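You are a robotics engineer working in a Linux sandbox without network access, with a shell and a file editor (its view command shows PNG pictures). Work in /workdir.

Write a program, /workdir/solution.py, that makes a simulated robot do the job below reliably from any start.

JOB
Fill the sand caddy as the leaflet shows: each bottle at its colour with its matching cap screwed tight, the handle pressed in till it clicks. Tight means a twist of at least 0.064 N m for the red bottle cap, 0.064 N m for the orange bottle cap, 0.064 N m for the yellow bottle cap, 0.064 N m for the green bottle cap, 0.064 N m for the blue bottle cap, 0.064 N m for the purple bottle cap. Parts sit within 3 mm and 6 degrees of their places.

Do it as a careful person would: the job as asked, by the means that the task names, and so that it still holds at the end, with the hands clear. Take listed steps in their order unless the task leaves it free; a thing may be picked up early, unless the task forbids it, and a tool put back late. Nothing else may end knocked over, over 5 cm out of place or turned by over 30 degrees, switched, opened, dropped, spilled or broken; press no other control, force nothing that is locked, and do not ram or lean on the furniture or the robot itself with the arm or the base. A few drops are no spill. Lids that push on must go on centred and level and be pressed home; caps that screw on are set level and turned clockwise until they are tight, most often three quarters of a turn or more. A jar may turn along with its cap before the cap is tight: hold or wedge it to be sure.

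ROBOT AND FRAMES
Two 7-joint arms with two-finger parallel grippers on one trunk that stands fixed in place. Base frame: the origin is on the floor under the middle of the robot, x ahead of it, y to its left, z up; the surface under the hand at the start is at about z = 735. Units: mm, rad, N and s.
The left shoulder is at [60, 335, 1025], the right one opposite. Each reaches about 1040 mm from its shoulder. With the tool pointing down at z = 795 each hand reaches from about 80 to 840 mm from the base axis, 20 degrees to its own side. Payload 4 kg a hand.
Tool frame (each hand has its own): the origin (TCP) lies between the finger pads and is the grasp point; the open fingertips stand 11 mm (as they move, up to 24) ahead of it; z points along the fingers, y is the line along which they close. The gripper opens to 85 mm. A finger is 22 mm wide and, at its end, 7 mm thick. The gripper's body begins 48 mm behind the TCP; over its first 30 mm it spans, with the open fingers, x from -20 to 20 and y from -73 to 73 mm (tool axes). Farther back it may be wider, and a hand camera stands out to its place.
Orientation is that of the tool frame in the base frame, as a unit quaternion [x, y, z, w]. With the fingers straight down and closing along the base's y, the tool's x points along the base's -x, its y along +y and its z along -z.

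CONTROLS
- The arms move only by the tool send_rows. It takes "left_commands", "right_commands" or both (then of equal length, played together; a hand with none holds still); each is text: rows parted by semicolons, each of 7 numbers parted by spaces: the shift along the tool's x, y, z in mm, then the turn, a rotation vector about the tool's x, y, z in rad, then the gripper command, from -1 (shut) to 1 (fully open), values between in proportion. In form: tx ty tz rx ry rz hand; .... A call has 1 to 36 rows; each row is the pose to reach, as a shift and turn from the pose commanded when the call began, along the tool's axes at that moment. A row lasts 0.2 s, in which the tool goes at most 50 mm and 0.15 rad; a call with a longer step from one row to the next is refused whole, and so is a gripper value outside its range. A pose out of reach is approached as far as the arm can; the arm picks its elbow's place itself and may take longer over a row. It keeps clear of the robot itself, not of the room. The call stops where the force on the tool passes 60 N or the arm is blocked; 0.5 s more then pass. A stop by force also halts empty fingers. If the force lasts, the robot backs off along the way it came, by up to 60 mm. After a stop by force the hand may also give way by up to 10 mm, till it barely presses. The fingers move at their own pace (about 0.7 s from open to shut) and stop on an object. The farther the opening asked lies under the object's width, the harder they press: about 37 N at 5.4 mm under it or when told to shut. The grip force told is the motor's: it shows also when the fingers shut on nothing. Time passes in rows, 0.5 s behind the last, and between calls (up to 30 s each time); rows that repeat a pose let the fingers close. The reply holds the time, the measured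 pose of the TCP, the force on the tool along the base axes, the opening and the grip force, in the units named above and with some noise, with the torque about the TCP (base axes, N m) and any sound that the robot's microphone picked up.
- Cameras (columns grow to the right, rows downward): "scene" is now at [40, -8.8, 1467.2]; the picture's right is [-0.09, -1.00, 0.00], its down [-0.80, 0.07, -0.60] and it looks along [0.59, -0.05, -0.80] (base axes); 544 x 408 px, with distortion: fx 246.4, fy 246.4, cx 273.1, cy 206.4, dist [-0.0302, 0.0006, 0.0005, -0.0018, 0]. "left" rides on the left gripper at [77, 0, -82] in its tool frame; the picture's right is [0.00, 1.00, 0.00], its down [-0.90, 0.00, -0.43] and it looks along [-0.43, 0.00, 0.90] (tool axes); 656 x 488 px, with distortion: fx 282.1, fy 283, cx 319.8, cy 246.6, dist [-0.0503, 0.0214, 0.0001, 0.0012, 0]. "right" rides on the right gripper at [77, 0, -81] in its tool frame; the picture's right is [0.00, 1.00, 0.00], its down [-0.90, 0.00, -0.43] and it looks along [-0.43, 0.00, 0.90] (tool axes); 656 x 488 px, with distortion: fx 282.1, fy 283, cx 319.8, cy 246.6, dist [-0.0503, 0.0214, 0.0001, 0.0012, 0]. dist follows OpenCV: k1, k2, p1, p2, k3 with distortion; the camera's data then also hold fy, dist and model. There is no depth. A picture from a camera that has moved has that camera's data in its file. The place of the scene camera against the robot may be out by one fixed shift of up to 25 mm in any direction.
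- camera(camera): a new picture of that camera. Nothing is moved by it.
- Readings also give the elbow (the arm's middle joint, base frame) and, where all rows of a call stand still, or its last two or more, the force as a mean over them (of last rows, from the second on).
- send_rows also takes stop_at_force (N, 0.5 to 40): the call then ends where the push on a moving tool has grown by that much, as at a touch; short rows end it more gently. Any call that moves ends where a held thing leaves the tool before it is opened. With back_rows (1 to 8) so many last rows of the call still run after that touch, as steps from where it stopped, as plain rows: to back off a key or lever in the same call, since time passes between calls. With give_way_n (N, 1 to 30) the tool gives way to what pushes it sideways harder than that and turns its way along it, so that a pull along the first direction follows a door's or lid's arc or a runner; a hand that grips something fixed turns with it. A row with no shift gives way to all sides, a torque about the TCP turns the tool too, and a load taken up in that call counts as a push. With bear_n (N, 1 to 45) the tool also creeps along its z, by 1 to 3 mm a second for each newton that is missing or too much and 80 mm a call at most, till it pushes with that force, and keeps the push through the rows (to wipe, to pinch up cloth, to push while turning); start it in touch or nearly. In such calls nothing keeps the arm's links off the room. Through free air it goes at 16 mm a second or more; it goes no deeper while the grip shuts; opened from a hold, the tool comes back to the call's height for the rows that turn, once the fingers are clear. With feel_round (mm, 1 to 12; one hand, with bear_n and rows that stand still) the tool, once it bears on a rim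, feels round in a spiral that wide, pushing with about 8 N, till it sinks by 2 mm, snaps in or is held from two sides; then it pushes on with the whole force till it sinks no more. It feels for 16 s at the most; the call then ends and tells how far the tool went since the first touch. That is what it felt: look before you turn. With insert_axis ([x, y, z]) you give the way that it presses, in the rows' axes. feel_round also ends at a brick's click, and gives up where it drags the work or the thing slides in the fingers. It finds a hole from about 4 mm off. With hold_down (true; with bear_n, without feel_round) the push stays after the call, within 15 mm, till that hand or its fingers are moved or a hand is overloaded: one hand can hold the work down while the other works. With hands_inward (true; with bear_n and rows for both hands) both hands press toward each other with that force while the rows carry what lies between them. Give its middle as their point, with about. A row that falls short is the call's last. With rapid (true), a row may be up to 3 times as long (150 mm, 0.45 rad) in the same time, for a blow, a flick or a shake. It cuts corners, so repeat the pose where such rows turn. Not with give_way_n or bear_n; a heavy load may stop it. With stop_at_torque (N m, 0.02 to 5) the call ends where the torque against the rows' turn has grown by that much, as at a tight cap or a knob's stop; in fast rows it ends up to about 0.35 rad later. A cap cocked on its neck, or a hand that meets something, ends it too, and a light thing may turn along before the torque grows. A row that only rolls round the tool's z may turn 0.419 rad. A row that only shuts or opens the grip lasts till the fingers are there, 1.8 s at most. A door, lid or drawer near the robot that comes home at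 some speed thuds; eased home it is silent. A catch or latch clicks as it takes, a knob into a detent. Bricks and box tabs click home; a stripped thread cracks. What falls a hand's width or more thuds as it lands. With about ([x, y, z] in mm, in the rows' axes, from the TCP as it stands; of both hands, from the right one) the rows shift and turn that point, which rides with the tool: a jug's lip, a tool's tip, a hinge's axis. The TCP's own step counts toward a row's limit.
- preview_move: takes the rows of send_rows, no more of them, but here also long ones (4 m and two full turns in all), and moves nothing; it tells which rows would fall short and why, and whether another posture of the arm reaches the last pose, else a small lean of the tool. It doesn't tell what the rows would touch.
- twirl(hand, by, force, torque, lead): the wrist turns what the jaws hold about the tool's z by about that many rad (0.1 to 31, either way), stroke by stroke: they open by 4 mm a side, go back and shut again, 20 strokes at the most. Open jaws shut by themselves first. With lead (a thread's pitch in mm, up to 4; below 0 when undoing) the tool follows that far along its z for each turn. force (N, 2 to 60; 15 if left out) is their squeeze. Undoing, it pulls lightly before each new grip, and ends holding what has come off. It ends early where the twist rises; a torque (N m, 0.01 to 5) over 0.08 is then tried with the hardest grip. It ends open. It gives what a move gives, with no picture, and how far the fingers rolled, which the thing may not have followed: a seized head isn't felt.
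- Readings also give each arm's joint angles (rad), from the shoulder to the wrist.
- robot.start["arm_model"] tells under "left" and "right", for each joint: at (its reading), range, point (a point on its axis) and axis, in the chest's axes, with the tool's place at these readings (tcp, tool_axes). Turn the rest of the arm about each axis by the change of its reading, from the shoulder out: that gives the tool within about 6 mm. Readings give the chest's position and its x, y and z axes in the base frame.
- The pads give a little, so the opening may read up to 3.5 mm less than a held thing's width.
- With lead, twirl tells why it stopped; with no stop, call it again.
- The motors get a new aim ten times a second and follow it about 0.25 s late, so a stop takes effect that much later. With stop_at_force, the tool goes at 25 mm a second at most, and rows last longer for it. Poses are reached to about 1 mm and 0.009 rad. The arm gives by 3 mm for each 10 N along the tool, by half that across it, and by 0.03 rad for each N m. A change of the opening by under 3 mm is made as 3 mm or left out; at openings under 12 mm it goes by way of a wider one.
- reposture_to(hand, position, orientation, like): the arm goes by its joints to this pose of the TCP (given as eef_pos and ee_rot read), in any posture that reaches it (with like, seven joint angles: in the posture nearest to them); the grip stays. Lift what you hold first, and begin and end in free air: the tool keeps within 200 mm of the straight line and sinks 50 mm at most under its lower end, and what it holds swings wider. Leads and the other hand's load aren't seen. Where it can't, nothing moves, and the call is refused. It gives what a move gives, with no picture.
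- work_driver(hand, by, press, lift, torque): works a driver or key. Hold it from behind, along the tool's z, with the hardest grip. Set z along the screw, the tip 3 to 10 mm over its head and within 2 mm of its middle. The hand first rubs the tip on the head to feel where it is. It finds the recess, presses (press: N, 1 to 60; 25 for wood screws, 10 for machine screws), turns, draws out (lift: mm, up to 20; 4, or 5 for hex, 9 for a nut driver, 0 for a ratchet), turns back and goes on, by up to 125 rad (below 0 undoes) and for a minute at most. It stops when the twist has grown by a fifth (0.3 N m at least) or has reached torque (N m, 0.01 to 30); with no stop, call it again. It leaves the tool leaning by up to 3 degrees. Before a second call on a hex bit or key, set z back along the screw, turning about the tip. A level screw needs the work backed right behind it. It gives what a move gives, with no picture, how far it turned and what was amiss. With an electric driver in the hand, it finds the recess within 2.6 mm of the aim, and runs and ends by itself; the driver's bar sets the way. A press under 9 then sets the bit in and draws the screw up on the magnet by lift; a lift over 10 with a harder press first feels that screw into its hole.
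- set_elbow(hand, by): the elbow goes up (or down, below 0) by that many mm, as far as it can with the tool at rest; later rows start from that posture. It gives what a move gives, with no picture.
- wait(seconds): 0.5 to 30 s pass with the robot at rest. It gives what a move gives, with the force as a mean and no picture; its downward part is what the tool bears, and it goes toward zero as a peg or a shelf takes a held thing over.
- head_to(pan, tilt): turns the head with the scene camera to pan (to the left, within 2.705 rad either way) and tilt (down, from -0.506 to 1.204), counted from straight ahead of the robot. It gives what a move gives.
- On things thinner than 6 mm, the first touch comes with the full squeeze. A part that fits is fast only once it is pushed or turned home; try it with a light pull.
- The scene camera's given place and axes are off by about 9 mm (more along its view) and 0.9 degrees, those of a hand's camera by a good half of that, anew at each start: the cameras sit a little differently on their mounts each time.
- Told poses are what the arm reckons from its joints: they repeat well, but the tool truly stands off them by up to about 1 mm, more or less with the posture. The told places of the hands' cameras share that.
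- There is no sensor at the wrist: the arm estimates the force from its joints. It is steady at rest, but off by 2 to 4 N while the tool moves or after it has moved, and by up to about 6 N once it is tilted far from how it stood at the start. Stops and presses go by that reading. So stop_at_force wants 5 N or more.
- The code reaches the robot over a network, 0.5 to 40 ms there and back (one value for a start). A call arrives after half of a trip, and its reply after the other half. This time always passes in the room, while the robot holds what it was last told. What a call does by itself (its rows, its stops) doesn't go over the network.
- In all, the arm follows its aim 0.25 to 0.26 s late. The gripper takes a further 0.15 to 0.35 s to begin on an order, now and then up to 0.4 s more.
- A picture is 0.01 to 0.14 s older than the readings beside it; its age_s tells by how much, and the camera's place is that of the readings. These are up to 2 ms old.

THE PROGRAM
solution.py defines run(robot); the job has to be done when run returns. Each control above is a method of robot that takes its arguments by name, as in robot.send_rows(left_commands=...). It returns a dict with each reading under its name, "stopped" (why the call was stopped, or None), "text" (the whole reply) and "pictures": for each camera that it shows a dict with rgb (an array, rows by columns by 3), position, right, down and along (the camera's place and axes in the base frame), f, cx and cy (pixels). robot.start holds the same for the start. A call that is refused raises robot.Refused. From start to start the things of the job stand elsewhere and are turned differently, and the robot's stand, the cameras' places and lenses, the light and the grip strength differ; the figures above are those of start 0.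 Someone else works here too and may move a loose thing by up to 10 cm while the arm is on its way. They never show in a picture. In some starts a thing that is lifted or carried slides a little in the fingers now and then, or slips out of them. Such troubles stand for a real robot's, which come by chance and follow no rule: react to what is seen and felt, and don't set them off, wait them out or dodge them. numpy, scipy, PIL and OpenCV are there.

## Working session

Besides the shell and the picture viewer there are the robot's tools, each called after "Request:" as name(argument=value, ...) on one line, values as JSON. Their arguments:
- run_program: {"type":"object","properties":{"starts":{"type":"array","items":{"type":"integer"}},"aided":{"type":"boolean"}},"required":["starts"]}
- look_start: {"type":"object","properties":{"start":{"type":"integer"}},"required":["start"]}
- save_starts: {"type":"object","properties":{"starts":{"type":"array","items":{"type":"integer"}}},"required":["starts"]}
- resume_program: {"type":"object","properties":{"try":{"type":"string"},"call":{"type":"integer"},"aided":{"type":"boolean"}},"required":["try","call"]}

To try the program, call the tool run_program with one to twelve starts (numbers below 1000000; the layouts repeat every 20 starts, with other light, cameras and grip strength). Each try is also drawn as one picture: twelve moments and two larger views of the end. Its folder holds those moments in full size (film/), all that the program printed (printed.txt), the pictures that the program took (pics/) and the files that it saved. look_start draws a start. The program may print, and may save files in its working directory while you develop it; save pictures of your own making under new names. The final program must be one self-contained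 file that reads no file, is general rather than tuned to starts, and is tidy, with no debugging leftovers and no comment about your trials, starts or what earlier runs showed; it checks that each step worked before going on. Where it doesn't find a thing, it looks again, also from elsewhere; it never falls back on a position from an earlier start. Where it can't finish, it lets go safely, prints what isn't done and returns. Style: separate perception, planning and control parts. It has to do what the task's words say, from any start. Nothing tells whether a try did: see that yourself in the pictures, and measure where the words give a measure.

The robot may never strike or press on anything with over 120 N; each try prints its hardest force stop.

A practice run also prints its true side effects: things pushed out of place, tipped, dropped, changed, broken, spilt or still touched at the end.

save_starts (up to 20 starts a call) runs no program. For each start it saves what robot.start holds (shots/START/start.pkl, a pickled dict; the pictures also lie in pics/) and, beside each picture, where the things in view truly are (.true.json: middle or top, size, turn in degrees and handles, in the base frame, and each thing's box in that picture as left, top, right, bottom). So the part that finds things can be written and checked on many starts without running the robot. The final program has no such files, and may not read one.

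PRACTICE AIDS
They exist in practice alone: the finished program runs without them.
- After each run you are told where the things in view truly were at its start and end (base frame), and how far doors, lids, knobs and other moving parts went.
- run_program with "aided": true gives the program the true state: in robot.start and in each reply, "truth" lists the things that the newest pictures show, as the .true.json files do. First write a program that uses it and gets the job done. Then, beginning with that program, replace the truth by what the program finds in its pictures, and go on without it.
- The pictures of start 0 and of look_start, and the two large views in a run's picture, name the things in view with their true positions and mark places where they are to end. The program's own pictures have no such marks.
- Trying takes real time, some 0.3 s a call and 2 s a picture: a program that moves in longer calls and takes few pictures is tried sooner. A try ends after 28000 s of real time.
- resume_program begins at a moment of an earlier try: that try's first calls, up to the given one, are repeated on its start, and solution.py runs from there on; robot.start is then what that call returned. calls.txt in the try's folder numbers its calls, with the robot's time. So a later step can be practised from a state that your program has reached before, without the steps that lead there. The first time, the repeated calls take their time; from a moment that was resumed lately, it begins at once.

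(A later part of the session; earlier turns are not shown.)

View /workdir/v/a.png

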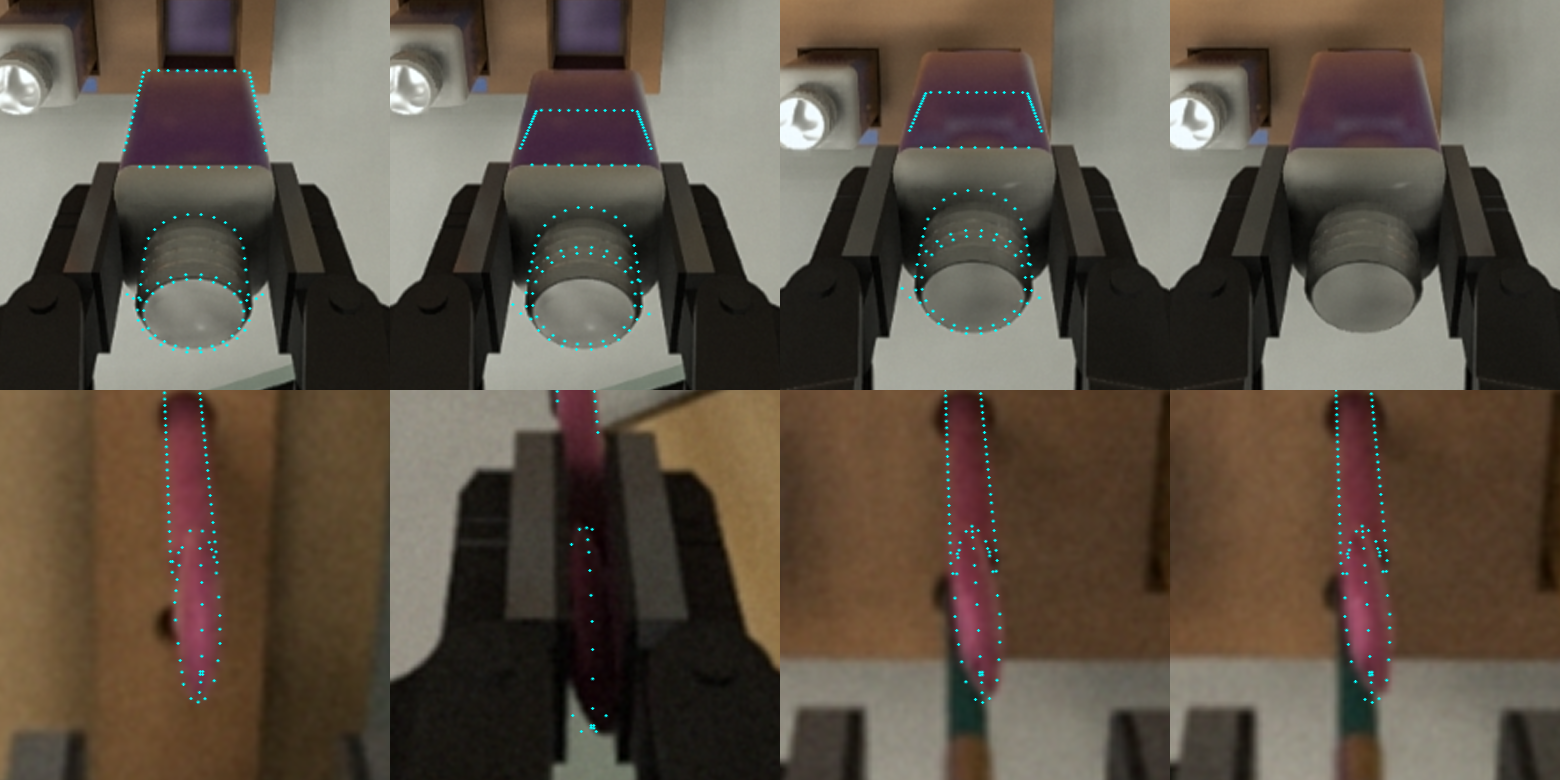

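```bash
cd /workdir && wc -l src/*.py && cat build.sh && cat cfg.py && ls runs | tail -30
```

```text
   218 src/a_geom.py
   113 src/b_parts.py
   104 src/b_things.py
   222 src/c_view.py
   187 src/d_find.py
   191 src/e_scene.py
    73 src/f_kin.py
   294 src/g_plan.py
   107 src/h_arm.py
   516 src/i_job.py
    57 src/kin.py
  2082 total
#!/bin/bash
# build.sh [devfile]  -> solution.py
cd /workdir; cat src/[a-y]_*.py > solution.py; for f in "$@"; do cat $f >> solution.py; done; python -m py_compile solution.py && wc -l solution.py

010_start32
010_start33
010_start35
010_start38
011_start0
011_start4
011_start5
012_start4
013_start4
014_start40
014_start41
014_start42
014_start43
014_start45
014_start49
014_start54
014_start57
014_start59
015_start42
016_start64
016_start66
016_start67
016_start68
016_start70
016_start71
016_start72
016_start73
016_start75
016_start76
016_start78
```

```bash
cd /workdir && cat src/a_geom.py src/b_parts.py src/b_things.py
```

```text
import collections
import contextlib
import functools
import itertools

import cv2
import numpy as np
from scipy.optimize import least_squares, linear_sum_assignment
from scipy.spatial import ConvexHull
from scipy.spatial.transform import Rotation

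# ======================================================================
# Geometry. Poses are 4x4 matrices; lengths are mm, angles rad.
# ======================================================================

X, Y, Z = np.eye(3)


def pose(position=(0, 0, 0), rotation=None):
    result = np.eye(4)
    result[:3, 3] = position
    if rotation is not None:
        result[:3, :3] = rotation
    return result


def rot(vector):
    return cv2.Rodrigues(np.asarray(vector, float))[0]


def rotvec(matrix):
    return Rotation.from_matrix(matrix[:3, :3]).as_rotvec()


def shift(x=0.0, y=0.0, z=0.0):
    return pose((x, y, z))


def turn(axis, angle):
    return pose(rotation=rot(np.asarray(axis, float) * angle))


def inverse(frame):
    return pose(-frame[:3, :3].T @ frame[:3, 3], frame[:3, :3].T)


def apply(frame, points):
    return np.asarray(points, float) @ frame[:3, :3].T + frame[:3, 3]


def unit(vectors):
    vectors = np.asarray(vectors, float)
    return vectors / np.maximum(np.linalg.norm(vectors, axis=-1, keepdims=True), 1e-9)


def heading(frame):
    return float(np.arctan2(frame[1, 0], frame[0, 0]))


def wrap(angle, period=2 * np.pi):
    return (angle + period / 2) % period - period / 2


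def tilt(frame):
    """How far a frame's z leans from the plumb line, whichever way up it is."""
    return float(np.arccos(min(1.0, abs(frame[2, 2]))))


def angle_between(a, b):
    return float(np.arccos(np.clip(unit(a) @ unit(b), -1, 1)))


def swing(a, b):
    """The smallest rotation that takes direction a to direction b."""
    axis = np.cross(unit(a), unit(b))
    if np.linalg.norm(axis) < 1e-9:
        axis = np.cross(a, X if abs(unit(a)[0]) < 0.9 else Y)
    return rot(unit(axis) * angle_between(a, b))


def blend(a, b, share):
    return pose(a[:3, 3] + share * (b[:3, 3] - a[:3, 3]),
                a[:3, :3] @ rot(share * rotvec(inverse(a) @ b)))


def block(xs, ys, zs, bevel=0.0):
    """Corner points of a box between the given bounds, its edges rounded by bevel."""
    low, high = np.array([xs, ys, zs], float).T
    signs = np.array(list(itertools.product((-1, 1), repeat=3)))
    corners = (low + high) / 2 + signs * ((high - low) / 2 - bevel)
    if not bevel:
        return corners
    ways = unit([w for w in itertools.product((0, 1), repeat=3) if any(w)])
    return (corners[:, None] + bevel * signs[:, None] * ways).reshape(-1, 3)


def ring(radius, z=0.0, x=0.0, y=0.0, count=24):
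    angles = np.arange(count) * 2 * np.pi / count
    radius = radius * (1 + (np.pi / count) ** 2 / 3)
    return np.c_[x + radius * np.cos(angles), y + radius * np.sin(angles), np.full(count, z)]


def lathe(*profile, count=24):
    """Points of a solid of revolution about z, from (radius, height) pairs."""
    return np.vstack([ring(radius, z, count=count) for radius, z in profile])


def rectangle(x, y, half_x, half_y, z):
    return np.array([[x + a * half_x, y + b * half_y, z] for a, b in ((-1, -1), (1, -1), (1, 1), (-1, 1))])


def along_line(a, b, spacing):
    count = max(1, int(round(np.linalg.norm(b - a) / spacing)))
    return a + ((np.arange(count) + 0.5) / count)[:, None] * (b - a)


class Solid:
    """A convex piece of a thing: its bounding planes and points spread over its edges and faces."""

    def __init__(self, points, colour=None, spacing=3.0, crease=0.9):
        hull = ConvexHull(points)
        self.colour = colour
        self.corners = hull.points[hull.vertices]
        _, first = np.unique(hull.equations.round(4), axis=0, return_index=True)
        self.planes = hull.equations[first]
        self.low, self.high = self.corners.min(0), self.corners.max(0)
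        edges, faces = [], []
        for i, (triangle, neighbours) in enumerate(zip(hull.simplices, hull.neighbors)):
            normal = hull.equations[i, :3]
            for k, j in enumerate(neighbours):
                bend = angle_between(normal, hull.equations[j, :3])
                if j > i and bend > 1e-3:
                    a, b = hull.points[np.delete(triangle, k)]
                    spots = along_line(a, b, spacing)
                    rest = [*unit(b - a), *normal, *hull.equations[j, :3], bend > crease,
                            np.linalg.norm(b - a) / len(spots)]
                    edges += [[*spot, *rest] for spot in spots]
            a, b, c = hull.points[triangle]
            faces.append([*a, *b, *c, *normal, np.linalg.norm(np.cross(b - a, c - a)) / 2])
        self.edges = np.array(edges)
        faces = np.array(faces)
        area = np.cumsum(faces[:, 12])
        index = np.arange(max(12, int(area[-1] / (2.5 * spacing ** 2)))) + 0.5
        chosen = faces[np.searchsorted(area, index / len(index) * area[-1])]
        u, v = np.sqrt(index * 0.7548777 % 1)[:, None], (index * 0.5698403 % 1)[:, None]
        self.skin = (1 - u) * chosen[:, 0:3] + u * (1 - v) * chosen[:, 3:6] + u * v * chosen[:, 6:9]
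        self.skin_normals = chosen[:, 9:12]

    def distance(self, points):
        """Distance of points from the piece, below zero inside it; too small near its corners."""
        return (points @ self.planes[:, :3].T + self.planes[:, 3]).max(-1)

    def hides(self, eye, points, margin):
        """Which sight lines from eye to the points pass through the piece, grown by margin."""
        start = self.planes[:, :3] @ eye + self.planes[:, 3] - margin
        rate = (points - eye) @ self.planes[:, :3].T
        cut = -start / np.where(np.abs(rate) < 1e-9, 1e-9, rate)
        enter = np.where(rate < 0, cut, 0).max(1)
        leave = np.where(rate >= 0, cut, 1).min(1)
        return enter < leave


def mark(outline, normal=Z, spacing=3.0):
    """Edge points along a closed outline that is drawn on, or cut into, a face."""
    rows = []
    for a, b in zip(outline, np.roll(outline, -1, axis=0)):
        spots = along_line(a, b, spacing)
        rest = [*unit(b - a), *normal, *normal, True, np.linalg.norm(b - a) / len(spots)]
        rows += [[*spot, *rest] for spot in spots]
    return np.array(rows)


class Shape:
    """A rigid thing's form: convex solids, with marks and coloured patches on them."""

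    def __init__(self, solids, marks=(), patches=()):
        self.solids = solids
        self.edges = np.vstack([solid.edges for solid in solids] + list(marks))
        self.corners = np.vstack([solid.corners for solid in solids])
        self.centre = (self.corners.max(0) + self.corners.min(0)) / 2
        self.radius = np.linalg.norm(self.corners - self.centre, axis=1).max()
        self.hull = np.vstack([solid.skin for solid in solids] + [solid.edges[::3, 0:3] for solid in solids])
        self.core = np.vstack([solid.skin - 2.5 * solid.skin_normals for solid in solids])
        self.paint = {}
        faces = [(solid.colour, solid.skin, solid.skin_normals) for solid in solids if solid.colour]
        for colour, points, normals in faces + [(colour, points, points * 0 + Z) for colour, points in patches]:
            bare = np.c_[points, normals][self.distance(points + 0.5 * normals) > 0]
            self.paint[colour] = np.vstack([self.paint.get(colour, np.zeros((0, 6))), bare])

    def distance(self, points):
        return np.min([solid.distance(points) for solid in self.solids], axis=0)

    def hides(self, eye, points, margin):
        return np.any([solid.hides(eye, points, margin) for solid in self.solids], axis=0)

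    def resting(self, rotation):
        """The pose in which the shape, so turned, touches the plane z = 0."""
        return shift(z=-apply(rotation, self.corners)[:, 2].min()) @ rotation

    def outline(self, eye):
        """Points, directions and lengths of the edges that show from eye, in the thing's frame."""
        sight = unit(eye - self.edges[:, 0:3])
        first = (sight * self.edges[:, 6:9]).sum(1)
        second = (sight * self.edges[:, 9:12]).sum(1)
        shown = (first * second < 0) | ((self.edges[:, 12] > 0) & (np.minimum(first, second) > 0.12))
        edges = self.edges[shown]
        edges = edges[~self.hides(eye, edges[:, 0:3] + 0.3 * sight[shown], -0.05)]
        return edges[:, 0:3], edges[:, 3:6], edges[:, 13]


def overlap(shape, frame, others):
    """The share of a shape's body that lies inside other things."""
    inside = np.zeros(len(shape.core), bool)
    for other, place in others:
        relative = inverse(place) @ frame
        if np.linalg.norm(apply(relative, shape.centre) - other.centre) < shape.radius + other.radius:
            inside |= other.distance(apply(relative, shape.core)) < 0
    return inside.mean()


# ======================================================================
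# The parts of the kit and the hand. Each thing's origin is the middle of its foot.
# ======================================================================

TABLE_Z = 735.0
BOARD = 9.0
RACK_FLOOR = 750.0
CADDY_TOP = 28.0
POCKETS = {"red": (-66, 52), "orange": (0, 52), "yellow": (66, 52),
           "green": (-66, -52), "blue": (0, -52), "purple": (66, -52)}


def on_table(frame):
    return pose((*frame[:2, 3], TABLE_Z), rot(Z * heading(frame)))


def caddy_shape():
    marks = [mark(ring(6.1, CADDY_TOP, -66, count=12)), mark(rectangle(0, 0, 8.6, 8.6, CADDY_TOP)),
             mark(ring(4.9, CADDY_TOP, 52, count=12)), mark(ring(4.9, CADDY_TOP, 86, count=12))]
    marks += [mark(rectangle(x, y, 19, 19, CADDY_TOP), spacing=5) for x, y in POCKETS.values()]
    tabs = [(colour, along_line(*rectangle(x, 76 * np.sign(y), 14, 0, CADDY_TOP)[:2], 7)) for colour, (x, y) in POCKETS.items()]
    strips = [("wood", along_line(*rectangle(0, y, 90, 0, CADDY_TOP)[:2], 30)) for y in (-21, 21)]
    return Shape([Solid(block((-100, 100), (-81, 81), (0, CADDY_TOP)), None, 5)], marks, tabs + strips)


def bottle_shape():
    shoulder = np.maximum(block((-17, 17), (-17, 17), (48, 59.5), 3.8), (-17, -17, 52))
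    return Shape([Solid(block((-16.2, 16.2), (-16.2, 16.2), (0, 52)), "sand"), Solid(shoulder, "white"),
                  Solid(lathe((10.6, 59.5), (10.6, 75.5)), "white")], [mark(ring(9.4, 75.5))])


def cap_shape(colour):
    return Shape([Solid(lathe((14.3, 0), (14.3, 18)), colour)], [mark(ring(12, 0), -Z)])


def funnel_shape():
    return Shape([Solid(lathe((4, 0), (4, 31), count=12), "white"),
                  Solid(lathe((5, 30), (20, 50), (20, 64)), "white")], [mark(ring(18, 64))])


def spoon_shape():
    bowl = lathe((3, 73), (7, 77), (9, 86), (7.5, 96), (0.5, 101), count=8) * (1, 0.3, 1)
    return Shape([Solid(lathe((3, 0), (3, 75), count=12), "pink"), Solid(bowl, "pink")])


def brush_shape():
    return Shape([Solid(lathe((3, 0), (3, 70), count=12), "teal"),
                  Solid(lathe((3.4, 70), (3.4, 84), count=12)),
                  Solid(lathe((3.4, 84), (5.3, 94), (5, 104), count=12), "black")])


def handle_shape():
    return Shape([Solid(block((-7, 7), (-7, 7), (0, 19)), "wood"),
                  Solid(block((-9.6, 9.6), (-9.6, 9.6), (18.6, 107)), "wood"),
                  Solid(block((-27.3, 27.3), (-9.2, 9.2), (106.3, 123.2), 2.7), "wood")])


def bottle_board_shape():
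    return Shape([Solid(block((-115, 115), (-85, 85), (0, BOARD)), "wood", 8)])


def parts_board_shape():
    """The board for the small parts, with the rack along its back."""
    top = BOARD + 25
    marks = [mark(ring(5.4, top, 75, 75, count=12)), mark(rectangle(75, -72, 8.3, 8.3, top))]
    return Shape([Solid(block((-115, 115), (-100, 100), (0, BOARD)), "wood", 8),
                  Solid(block((60, 90), (-95, 95), (BOARD, top)), "wood", 6)], marks)


def leaflet_shape():
    """The leaflet leans back; its foot is its front edge. Its panels and its plan of the caddy serve as marks."""
    sheet = shift(z=4) @ turn(Y, -np.pi / 3)
    lines = [rectangle(95.5, 0, 87.5, 201, 0), rectangle(95.5, 0, 87.5, 67, 0), rectangle(95.5, 0, 0.01, 201, 0),
             rectangle(45, -134, 34, 42, 0)]
    patches = [("wood", [(x, y, 0) for x in (31, 59) for y in range(-170, -95, 12)]),
               ("white", [(x, y, 0) for x in (31, 59) for y in (-190, -78, 85, 185)])]
    return Shape([Solid(apply(sheet, block((0, 320), (-210.6, 210.6), (-3, 0))), None, 12)],
                 [mark(apply(sheet, line), sheet[:3, 2], 12) for line in lines],
                 [(colour, apply(sheet, points)) for colour, points in patches])


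def tip_reach(opening):
    """How far the fingertips stand ahead of the TCP."""
    return float(np.sqrt(57.5 ** 2 - (opening / 2 - 5.7) ** 2)) - 33.0


def finger_parts(opening):
    """Corner points of the pads, the links and the palm at an opening, in the tool's frame."""
    y, tip = opening / 2, tip_reach(opening)
    crank = 0.8 * (1 - opening / 85)
    knuckle = (30.6 + 31.5 * np.cos(crank) + 4.1 * np.sin(crank), -83.5 + 31.5 * np.sin(crank) - 4.1 * np.cos(crank))

    def bar(half_width, radius, *joints):
        return [(x, a + radius * np.cos(t), b + radius * np.sin(t))
                for x in (-half_width, half_width) for a, b in joints for t in np.arange(8) * np.pi / 4]

    inner, outer = (y + 7.5, tip - 44.5), (y + 25.5, tip - 51)
    pad = [(x, y + a, tip + b) for x in (-11, 11) for a, b in ((0, 0), (7, 0), (12, -20), (14, -38), (0, -38))]
    parts = [pad, bar(13.5, 6, inner, outer), bar(19.5, 6.5, inner, (13.2, -77.5)),
             bar(13.5, 6.5, outer, knuckle, (30.6, -83.5))]
    palm = block((-20, 20), (-38, 38), (-103, -66))
    return [np.array(part) * (1, side, 1) for part in parts for side in (1, -1)] + [palm]


@functools.lru_cache(32)
def hand_shape(opening):
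    """The gripper with its camera and the wrist behind it, for a whole number of mm of opening."""
    camera = np.vstack([block((62, 96), (-17, 17), (-116, -83)), block((30, 35), (-6, 6), (-126, -114))])
    bulk = [lathe((38, -102), (46, -300), count=12), camera, block((30, 76), (-46, 46), (-173, -131)),
            block((-53, -19), (-19, 19), (-119, -83))]
    return Shape([Solid(part, spacing=4) for part in finger_parts(opening)] + [Solid(part, spacing=8) for part in bulk])


# A way to hold a thing: the tool's pose in the thing's frame, the width between the pads, and how poor a choice it is.
Hold = collections.namedtuple("Hold", "tool width cost")


def holds(point, width, depth, leans, cost=0.0, closing=Y, coming=-Z):
    """Holds on a point that lies depth ahead of the TCP, with the tool leaning about its closing line by degrees."""
    axes = np.array([np.cross(closing, coming), closing, coming]).T
    return [Hold(pose(point, axes) @ turn(Y, np.radians(lean)) @ shift(z=-depth), width, cost)
            for lean in sorted({*leans, *(-lean for lean in leans)}, key=abs)]


def any_heading(rotation):
    return [(turn(Z, (k - 0.5) * np.pi / 2) @ rotation, np.pi / 2) for k in range(4)]


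class Thing:
    """A thing on the table: what is known of it beforehand, and where it is thought to be.

    rests are the ways it can lie, each with the range of headings to try; it looks and serves the same after
    each of `turns` equal turns about its z. The first of its holds is the one from straight above.
    goal is its pose in the caddy, reached by going down by depth; set in lightly, it may stay short of that by slack.
    """

    def __init__(self, name, shape, rests, turns=1, ways=(), goal=None, depth=0.0, slack=2.5):
        self.name, self.shape, self.rests, self.holds = name, shape, rests, ways
        self.twins = [turn(Z, 2 * np.pi * k / turns) for k in range(turns)]
        self.goal, self.depth, self.slack = goal, depth, slack
        self.frame = self.last_place = None
        self.placed = False

    def lose(self, place=None):
        """Forget the pose, but not whereabouts the thing was."""
        if place is not None or self.frame is not None:
            self.last_place = self.frame[:3, 3] if place is None else place
        self.frame, self.placed = None, False

    def askew(self, place):
        """Whether the thing leans or, unless it is round, is turned by more than half of what its place allows."""
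        turned = 0 if len(self.twins) > 4 else wrap(heading(inverse(place) @ self.frame), 2 * np.pi / len(self.twins))
        return tilt(self.frame) > 0.045 or abs(turned) > 0.07

    def move_to(self, frame):
        """Take a new pose; a round thing is rolled so that its y lies level."""
        if len(self.twins) > 4:
            level = np.cross(Z, frame[:3, 2]) if tilt(frame) > 0.3 else Y
            local = level @ frame[:3, :3]
            frame = frame @ turn(Z, np.arctan2(-local[0], local[1]))
        self.frame = frame


class Bottle(Thing):
    def __init__(self, colour, shape):
        ways = (holds((0, 0, 46), 34, 16, (0, 10, 20, 30)) + holds((0, 0, 44), 34, 10, (40, 50, 60), 0.1) +
                holds((0, 0, 34), 34, 12, (60, 75, 90, 105), 0.1) + holds((0, 0, 19), 34, 14, (75, 90, 105, 120), 0.1))
        super().__init__(f"{colour} bottle", shape, [(np.eye(4), np.pi / 2)] + any_heading(turn(X, np.pi / 2)), 4, ways,
                         shift(*POCKETS[colour], 7), 21)
        self.colour = colour
        self.votes = None


class Cap(Thing):
    """SET_ON and TIGHT are heights over the bottle's foot; rolled is how far the fingers have turned it since it was set on."""

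    SET_ON, TIGHT, PITCH, TORQUE = 67.4, 61.3, 3.0, 0.09

    def __init__(self, bottle):
        ways = (holds((0, 0, 9), 28.6, 18, (0,)) + holds((0, 0, 10), 28.6, 18.5, (12, 24), 0.1) + holds((0, 0, 11), 28.6, 21, (40,), 0.3) +
                holds((0, 0, 9), 28.6, 18, (90, 140, 155, 180), 0.1))
        rests = [(np.eye(4), 0), (turn(Y, np.pi), 0), (turn(Y, np.pi / 2), np.pi)]
        super().__init__(f"{bottle.colour} cap", cap_shape(bottle.colour), rests, 24, ways,
                         bottle.goal @ shift(z=self.SET_ON), 8, 4)
        self.bottle = bottle
        self.rolled = 0.0


def stick(name, shape, turns, x, height, width):
    """The brush or the spoon, held by its rod just under its head."""
    ways = (holds((0, 0, height), width, 8, (0, 10, 20, 30)) + holds((0, 0, height - 8), 6, 20, (45, 60, 75, 90), 0.3) +
            holds((0, 0, height - 12), 6, 20, (45, 60, 75, 90), 0.4, X) + holds((0, 0, 28), 6, 21, (75, 90, 105), 0.2) +
            holds((0, 0, 28), 6, 21, (75, 90, 105), 0.2, X))
    return Thing(name, shape, [(np.eye(4), np.pi * (turns == 2))] + any_heading(turn(X, np.pi / 2)), turns, ways,
                 shift(x, 0, 7), 21)


def funnel():
    ways = (holds((0, 0, 57), 40, 13, (0, 10, 20, 30)) + holds((0, 0, 57), 40, 14, (45, 60, 75, 90, 105), 0.1) +
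            holds((0, 0, 53), 40, 14, (60, 75, 90), 0.15) + holds((0, 0, 18), 8, 20, (60, 75, 90, 120, 150), 0.6) +
            holds((0, 0, 57), 40, 16, (150, 180), 0.3))
    rests = [(np.eye(4), 0), (turn(Y, np.pi), 0)] + any_heading(turn(Y, 1.1)) + any_heading(turn(Y, 1.4))
    return Thing("funnel", funnel_shape(), rests, 24, ways, shift(-66, 0, 7), 21)


def handle():
    ways = holds((0, 0, 114), 20, 11, (0, 12, 25)) + holds((0, 0, 114), 54.6, 14, (0, 15, 30, 45, 60, 75, 90), 0.3, X)
    for height in (32, 46, 60, 74, 88):
        ways += holds((0, 0, height), 19.2, 19, (60, 75, 90, 105, 120), abs(height - 68) / 120, X)
    ways += holds((0, 0, 85), 19.2, 15, (45,), 0.3, X) + holds((0, 0, 7), 14, 19, (75, 90, 105), 0.8, X)
    ways += holds((0, 0, 50), 19.2, 14, (150, 180), 0.3)
    for closing, coming in itertools.product((Z, -Z), (Y, -Y)):
        ways += holds((22, 0, 114.7), 17, 18, (0, 15), 0.9, closing, coming)
    rests = [(np.eye(4), np.pi), (turn(X, np.pi), np.pi)] + any_heading(turn(X, np.pi / 2))
    return Thing("handle", handle_shape(), rests, 2, ways, shift(0, 0, CADDY_TOP - 18.6), 18.6, 10)
```

```bash
cd /workdir && cat src/c_view.py
```

```text
# ======================================================================
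# Perception
# ======================================================================

class Camera:
    """A hand camera: where it sits on the tool, and the gains that take out its colour cast."""

    def __init__(self):
        axes = np.array([[0, 1, 0], [-0.9023, 0, -0.4310], [-0.4310, 0, 0.9023]]).T
        self.nominal = pose((77, 0, -81.5), Rotation.from_matrix(axes).as_matrix())
        self.mount = self.nominal.copy()
        self.gains = np.ones(3, np.float32)

    def balance(self, views):
        """Take the brightest of the pale surfaces for neutral."""
        pixels = np.vstack([view.rgb[:280:4, ::4].reshape(-1, 3) for view in views]).astype(np.float32)
        pixels = pixels[(pixels.max(1) < 250) & (pixels.min(1) > 40)]
        self.gains = np.ones(3, np.float32)
        for paleness in (0.35, 0.2, 0.12):
            even = pixels * self.gains
            pale = pixels[np.ptp(even, axis=1) < paleness * even.max(1)]
            if len(pale) < 200:
                break
            white = np.median(pale[pale.sum(1) >= np.percentile(pale.sum(1), 75)], axis=0)
            self.gains = (white.mean() / white).astype(np.float32)
        for view in views:
            view.image = None


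class View:
    """One picture of a hand camera, with the pose and the opening of that hand."""

    def __init__(self, picture, camera, position, opening):
        self.rgb = picture["rgb"]
        self.camera = camera
        self.opening = opening
        self.lens = [picture[key] for key in ("f", "fy", "cx", "cy")] + list(picture["dist"])
        axes = Rotation.from_matrix(np.array([picture[key] for key in ("right", "down", "along")]).T)
        self.tool = pose(position, axes.as_matrix() @ camera.nominal[:3, :3].T)
        self.image = None
        self.free = None

    @property
    def frame(self):
        return self.tool @ self.camera.mount

    @property
    def eye(self):
        return self.frame[:3, 3]

    def project(self, points):
        """Pixel places of points; those behind or far beside the camera land off the picture."""
        fx, fy, cx, cy, k1, k2, p1, p2, k3 = self.lens
        frame = self.frame
        local = (points - frame[:3, 3]) @ frame[:3, :3]
        depth = np.maximum(local[..., 2], 1.0)
        x, y = np.clip(local[..., 0] / depth, -1.6, 1.6), np.clip(local[..., 1] / depth, -1.6, 1.6)
        r2 = x * x + y * y
        stretch = 1 + r2 * (k1 + r2 * (k2 + r2 * k3))
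        return np.stack([fx * (x * stretch + 2 * p1 * x * y + p2 * (r2 + 2 * x * x)) + cx,
                         fy * (y * stretch + 2 * p2 * x * y + p1 * (r2 + 2 * y * y)) + cy], -1)

    def smooth(self):
        """The picture with its cast and exposure evened out, and lightly smoothed."""
        if self.image is None:
            level = np.percentile(self.rgb[:280:4, ::4].max(2), 60)
            even = self.rgb * (self.camera.gains * np.float32(150 / max(level, 20)))
            self.image = cv2.GaussianBlur(even, (0, 0), 0.8)
        return self.image

    def open_area(self):
        """1 where the picture isn't taken up by the camera's own hand."""
        if self.free is None:
            self.free = np.zeros(self.rgb.shape[:2], np.uint8)
            self.free[2:-2, 2:-2] = 1
            for part in finger_parts(self.opening):
                spots = self.project(apply(self.tool, part)).round().astype(np.int32)
                cv2.fillConvexPoly(self.free, cv2.convexHull(spots), 0)
            self.free = cv2.erode(self.free, np.ones((5, 5), np.uint8))
        return self.free

    def shows(self, points, screens=()):
        """Which points lie in the picture with nothing of the screens before them."""
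        shown = sample(self.open_area(), self.project(points)[None], cv2.INTER_NEAREST)[0] > 0
        eye, middle = self.eye, points.mean(0)
        spread = np.linalg.norm(points - middle, axis=1).max()
        for shape, frame in screens:
            if segment_distance(apply(frame, shape.centre), eye, middle) < shape.radius + spread and shown.any():
                back = inverse(frame)
                nearer = points[shown] + 1.5 * unit(eye - points[shown])
                shown[shown] = ~shape.hides(apply(back, eye), apply(back, nearer), 0.5)
        return shown


def sample(image, spots, method=cv2.INTER_LINEAR):
    return cv2.remap(image, spots.astype(np.float32), None, method, borderMode=cv2.BORDER_CONSTANT)


def segment_distance(point, a, b):
    share = np.clip((point - a) @ (b - a) / max((b - a) @ (b - a), 1e-9), 0, 1)
    return np.linalg.norm(a + share * (b - a) - point)


class EdgeMatch:
    """A shape's edge points in one view, each paired with the likeliest picture edge within reach (mm)."""

    def __init__(self, view, shape, frame, reach, screens=()):
        points, directions, lengths = shape.outline(apply(inverse(frame), view.eye))
        points, directions = apply(frame, points), directions @ frame[:3, :3].T
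        shown = view.shows(points, screens) if len(points) else np.zeros(0, bool)
        self.points, directions, lengths = points[shown], directions[shown], lengths[shown]
        self.slopes = np.zeros((0, 3))
        self.misses = self.weights = self.contrast = self.spans = self.scales = np.zeros(0)
        if not shown.any():
            return
        spots = view.project(self.points)
        slopes = np.stack([view.project(self.points + 0.1 * axis) - spots for axis in (X, Y, Z)], -1) / 0.1
        tangents = np.einsum("nij,nj->ni", slopes, directions)
        self.spans = np.linalg.norm(tangents, axis=1) * lengths
        tangents = unit(tangents)
        normals = tangents[:, ::-1] * (-1, 1)
        self.slopes = np.einsum("ni,nij->nj", normals, slopes)
        self.scales = np.maximum(reach * np.linalg.norm(self.slopes, axis=1), 1.6)
        extent = min(np.ceil(self.scales.max()) + 1.5, 24)
        offsets = np.arange(-extent, extent + 0.1, 0.5)
        across = spots[:, None] + offsets[:, None] * normals[:, None]
        strips = [sample(view.smooth(), across + side * tangents[:, None], cv2.INTER_CUBIC) for side in (-1.5, 0, 1.5)]
        profile = sum(strips) / 3
        level = 0.5 + profile[:, 1:-1].max(2) / 300
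        steep = np.linalg.norm(profile[:, 2:] - profile[:, :-2], axis=2)
        askew = np.linalg.norm(strips[2] - strips[0], axis=2)[:, 1:-1] / 3
        clean = np.maximum(steep - askew, 0) / level
        clean *= sample(view.open_area(), across[:, 1:-1], cv2.INTER_NEAREST)
        peaks = (steep[:, 1:-1] >= steep[:, 2:]) & (steep[:, 1:-1] > steep[:, :-2])
        nearness = np.maximum(1 - (offsets[2:-2] / self.scales[:, None]) ** 2, 0)
        merit = peaks * np.sqrt(clean[:, 1:-1]) * nearness
        rows, best = np.arange(len(spots)), merit.argmax(1) + 1
        before, at, after = steep[rows, best - 1], steep[rows, best], steep[rows, best + 1]
        self.misses = offsets[best + 1] + np.clip(0.25 * (before - after) / np.minimum(before - 2 * at + after, -1e-6), -0.5, 0.5)
        self.contrast = np.where(merit.max(1) > 0, np.clip((clean[rows, best] - 1.0) / 5.0, 0, 1), 0)
        self.weights = self.contrast * np.minimum(self.spans, 8) / 8

    def motion(self, basis):
        """How each point's place across its edge changes with a shift along and a turn about the axes of basis."""
        turning = np.cross(self.points - basis[:3, 3], self.slopes)
        return np.c_[self.slopes @ basis[:3, :3], turning @ basis[:3, :3]]

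    def support(self):
        """The length of outline that lies on picture edges, and all of its length, in pixels."""
        tolerance = 0.9 + 0.4 * np.linalg.norm(self.slopes, axis=1)
        return (self.spans * self.contrast * np.exp(-(self.misses / tolerance) ** 2)).sum(), self.spans.sum()


def robust_step(slopes, matches, pull, spread):
    """The least-squares step that brings points on their edges, held back by a prior of the given spread."""
    misses, weights, scales = (np.concatenate([getattr(match, name) for match in matches])
                               for name in ("misses", "weights", "scales"))
    step = np.zeros(slopes.shape[1])
    for tolerance in (0.8, 0.5, 0.35):
        weight = weights / (1 + ((misses - slopes @ step) / (tolerance * scales)) ** 2) ** 2
        step = np.linalg.solve((slopes.T * weight) @ slopes + np.diag(spread ** -2.0),
                               (slopes.T * weight) @ misses - pull / spread ** 2)
    return step


def twist(step):
    return pose(step[:3], rot(step[3:6]))


def fit(shape, frame, views, spread, screens=(), reaches=(4, 2.5, 1.5, 1, 1), basis=None):
    """Move a shape till its edges lie on those in the views.

    spread tells how free it is to shift along and turn about the axes of basis, by default
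    the base's axes at the shape's middle.
    """
    basis = pose(apply(frame, shape.centre)) if basis is None else basis
    spread = np.maximum(np.array(spread, float), 1e-5)
    total = np.zeros(6)
    for reach in reaches:
        current = basis @ twist(total) @ inverse(basis) @ frame
        matches = [EdgeMatch(view, shape, current, reach, screens) for view in views]
        moved = basis @ shift(*total[:3])
        total += robust_step(np.vstack([match.motion(moved) for match in matches]), matches, total, spread)
    return basis @ twist(total) @ inverse(basis) @ frame


def acquire(shape, frame, view):
    """A shape's pose as one view shows it, where that may be far off the given pose, and how well its edges fit (0 to 1)."""
    offsets = itertools.product(range(-27, 28, 9), range(-27, 28, 9), (-13, 0, 13))
    best = (0.0, frame)
    for offset in sorted(offsets, key=np.linalg.norm)[:90]:
        found = fit(shape, shift(*offset) @ frame, [view], (8, 8, 8, 0.015, 0.015, 0.04), reaches=(6, 4.5, 3, 2, 1.3, 1))
        on_edges, length = EdgeMatch(view, shape, found, 1.2).support()
        best = max(best, (on_edges / (length + 20), found), key=lambda entry: entry[0])
        if best[0] > 0.78:
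            break
    return best[::-1]


def calibrate(camera, views, shape, frames):
    """Find a camera's mount from views of one shape, whose pose in each was found with the mount as it was."""
    level = (20, 20, 12, 0.03, 0.03, 0.1)
    frames = [fit(shape, frame, [view], level, reaches=(3, 2, 1.5, 1, 1)) for view, frame in zip(views, frames)]
    seen = [inverse(view.frame) @ frame for view, frame in zip(views, frames)]
    marks = shape.corners - shape.centre

    def unpack(values):
        return camera.nominal @ twist(values[:6]), pose(values[6:9], rot(Z * values[9]))

    def errors(values):
        mount, frame = unpack(values)
        gaps = [apply(view.tool @ mount @ relative, marks) - apply(frame, marks) for view, relative in zip(views, seen)]
        prior = np.r_[values[:3] / 8, values[3:6] / 0.012, (values[8] - TABLE_Z) / 2]
        return np.r_[np.ravel(gaps), prior]

    first = np.r_[np.zeros(6), frames[0][:3, 3], heading(frames[0])]
    camera.mount, frame = unpack(least_squares(errors, first, loss="cauchy", x_scale=[1] * 3 + [0.01] * 3 + [1] * 3 + [0.01]).x)
    for view in views:
        view.free = None
    return frame
```

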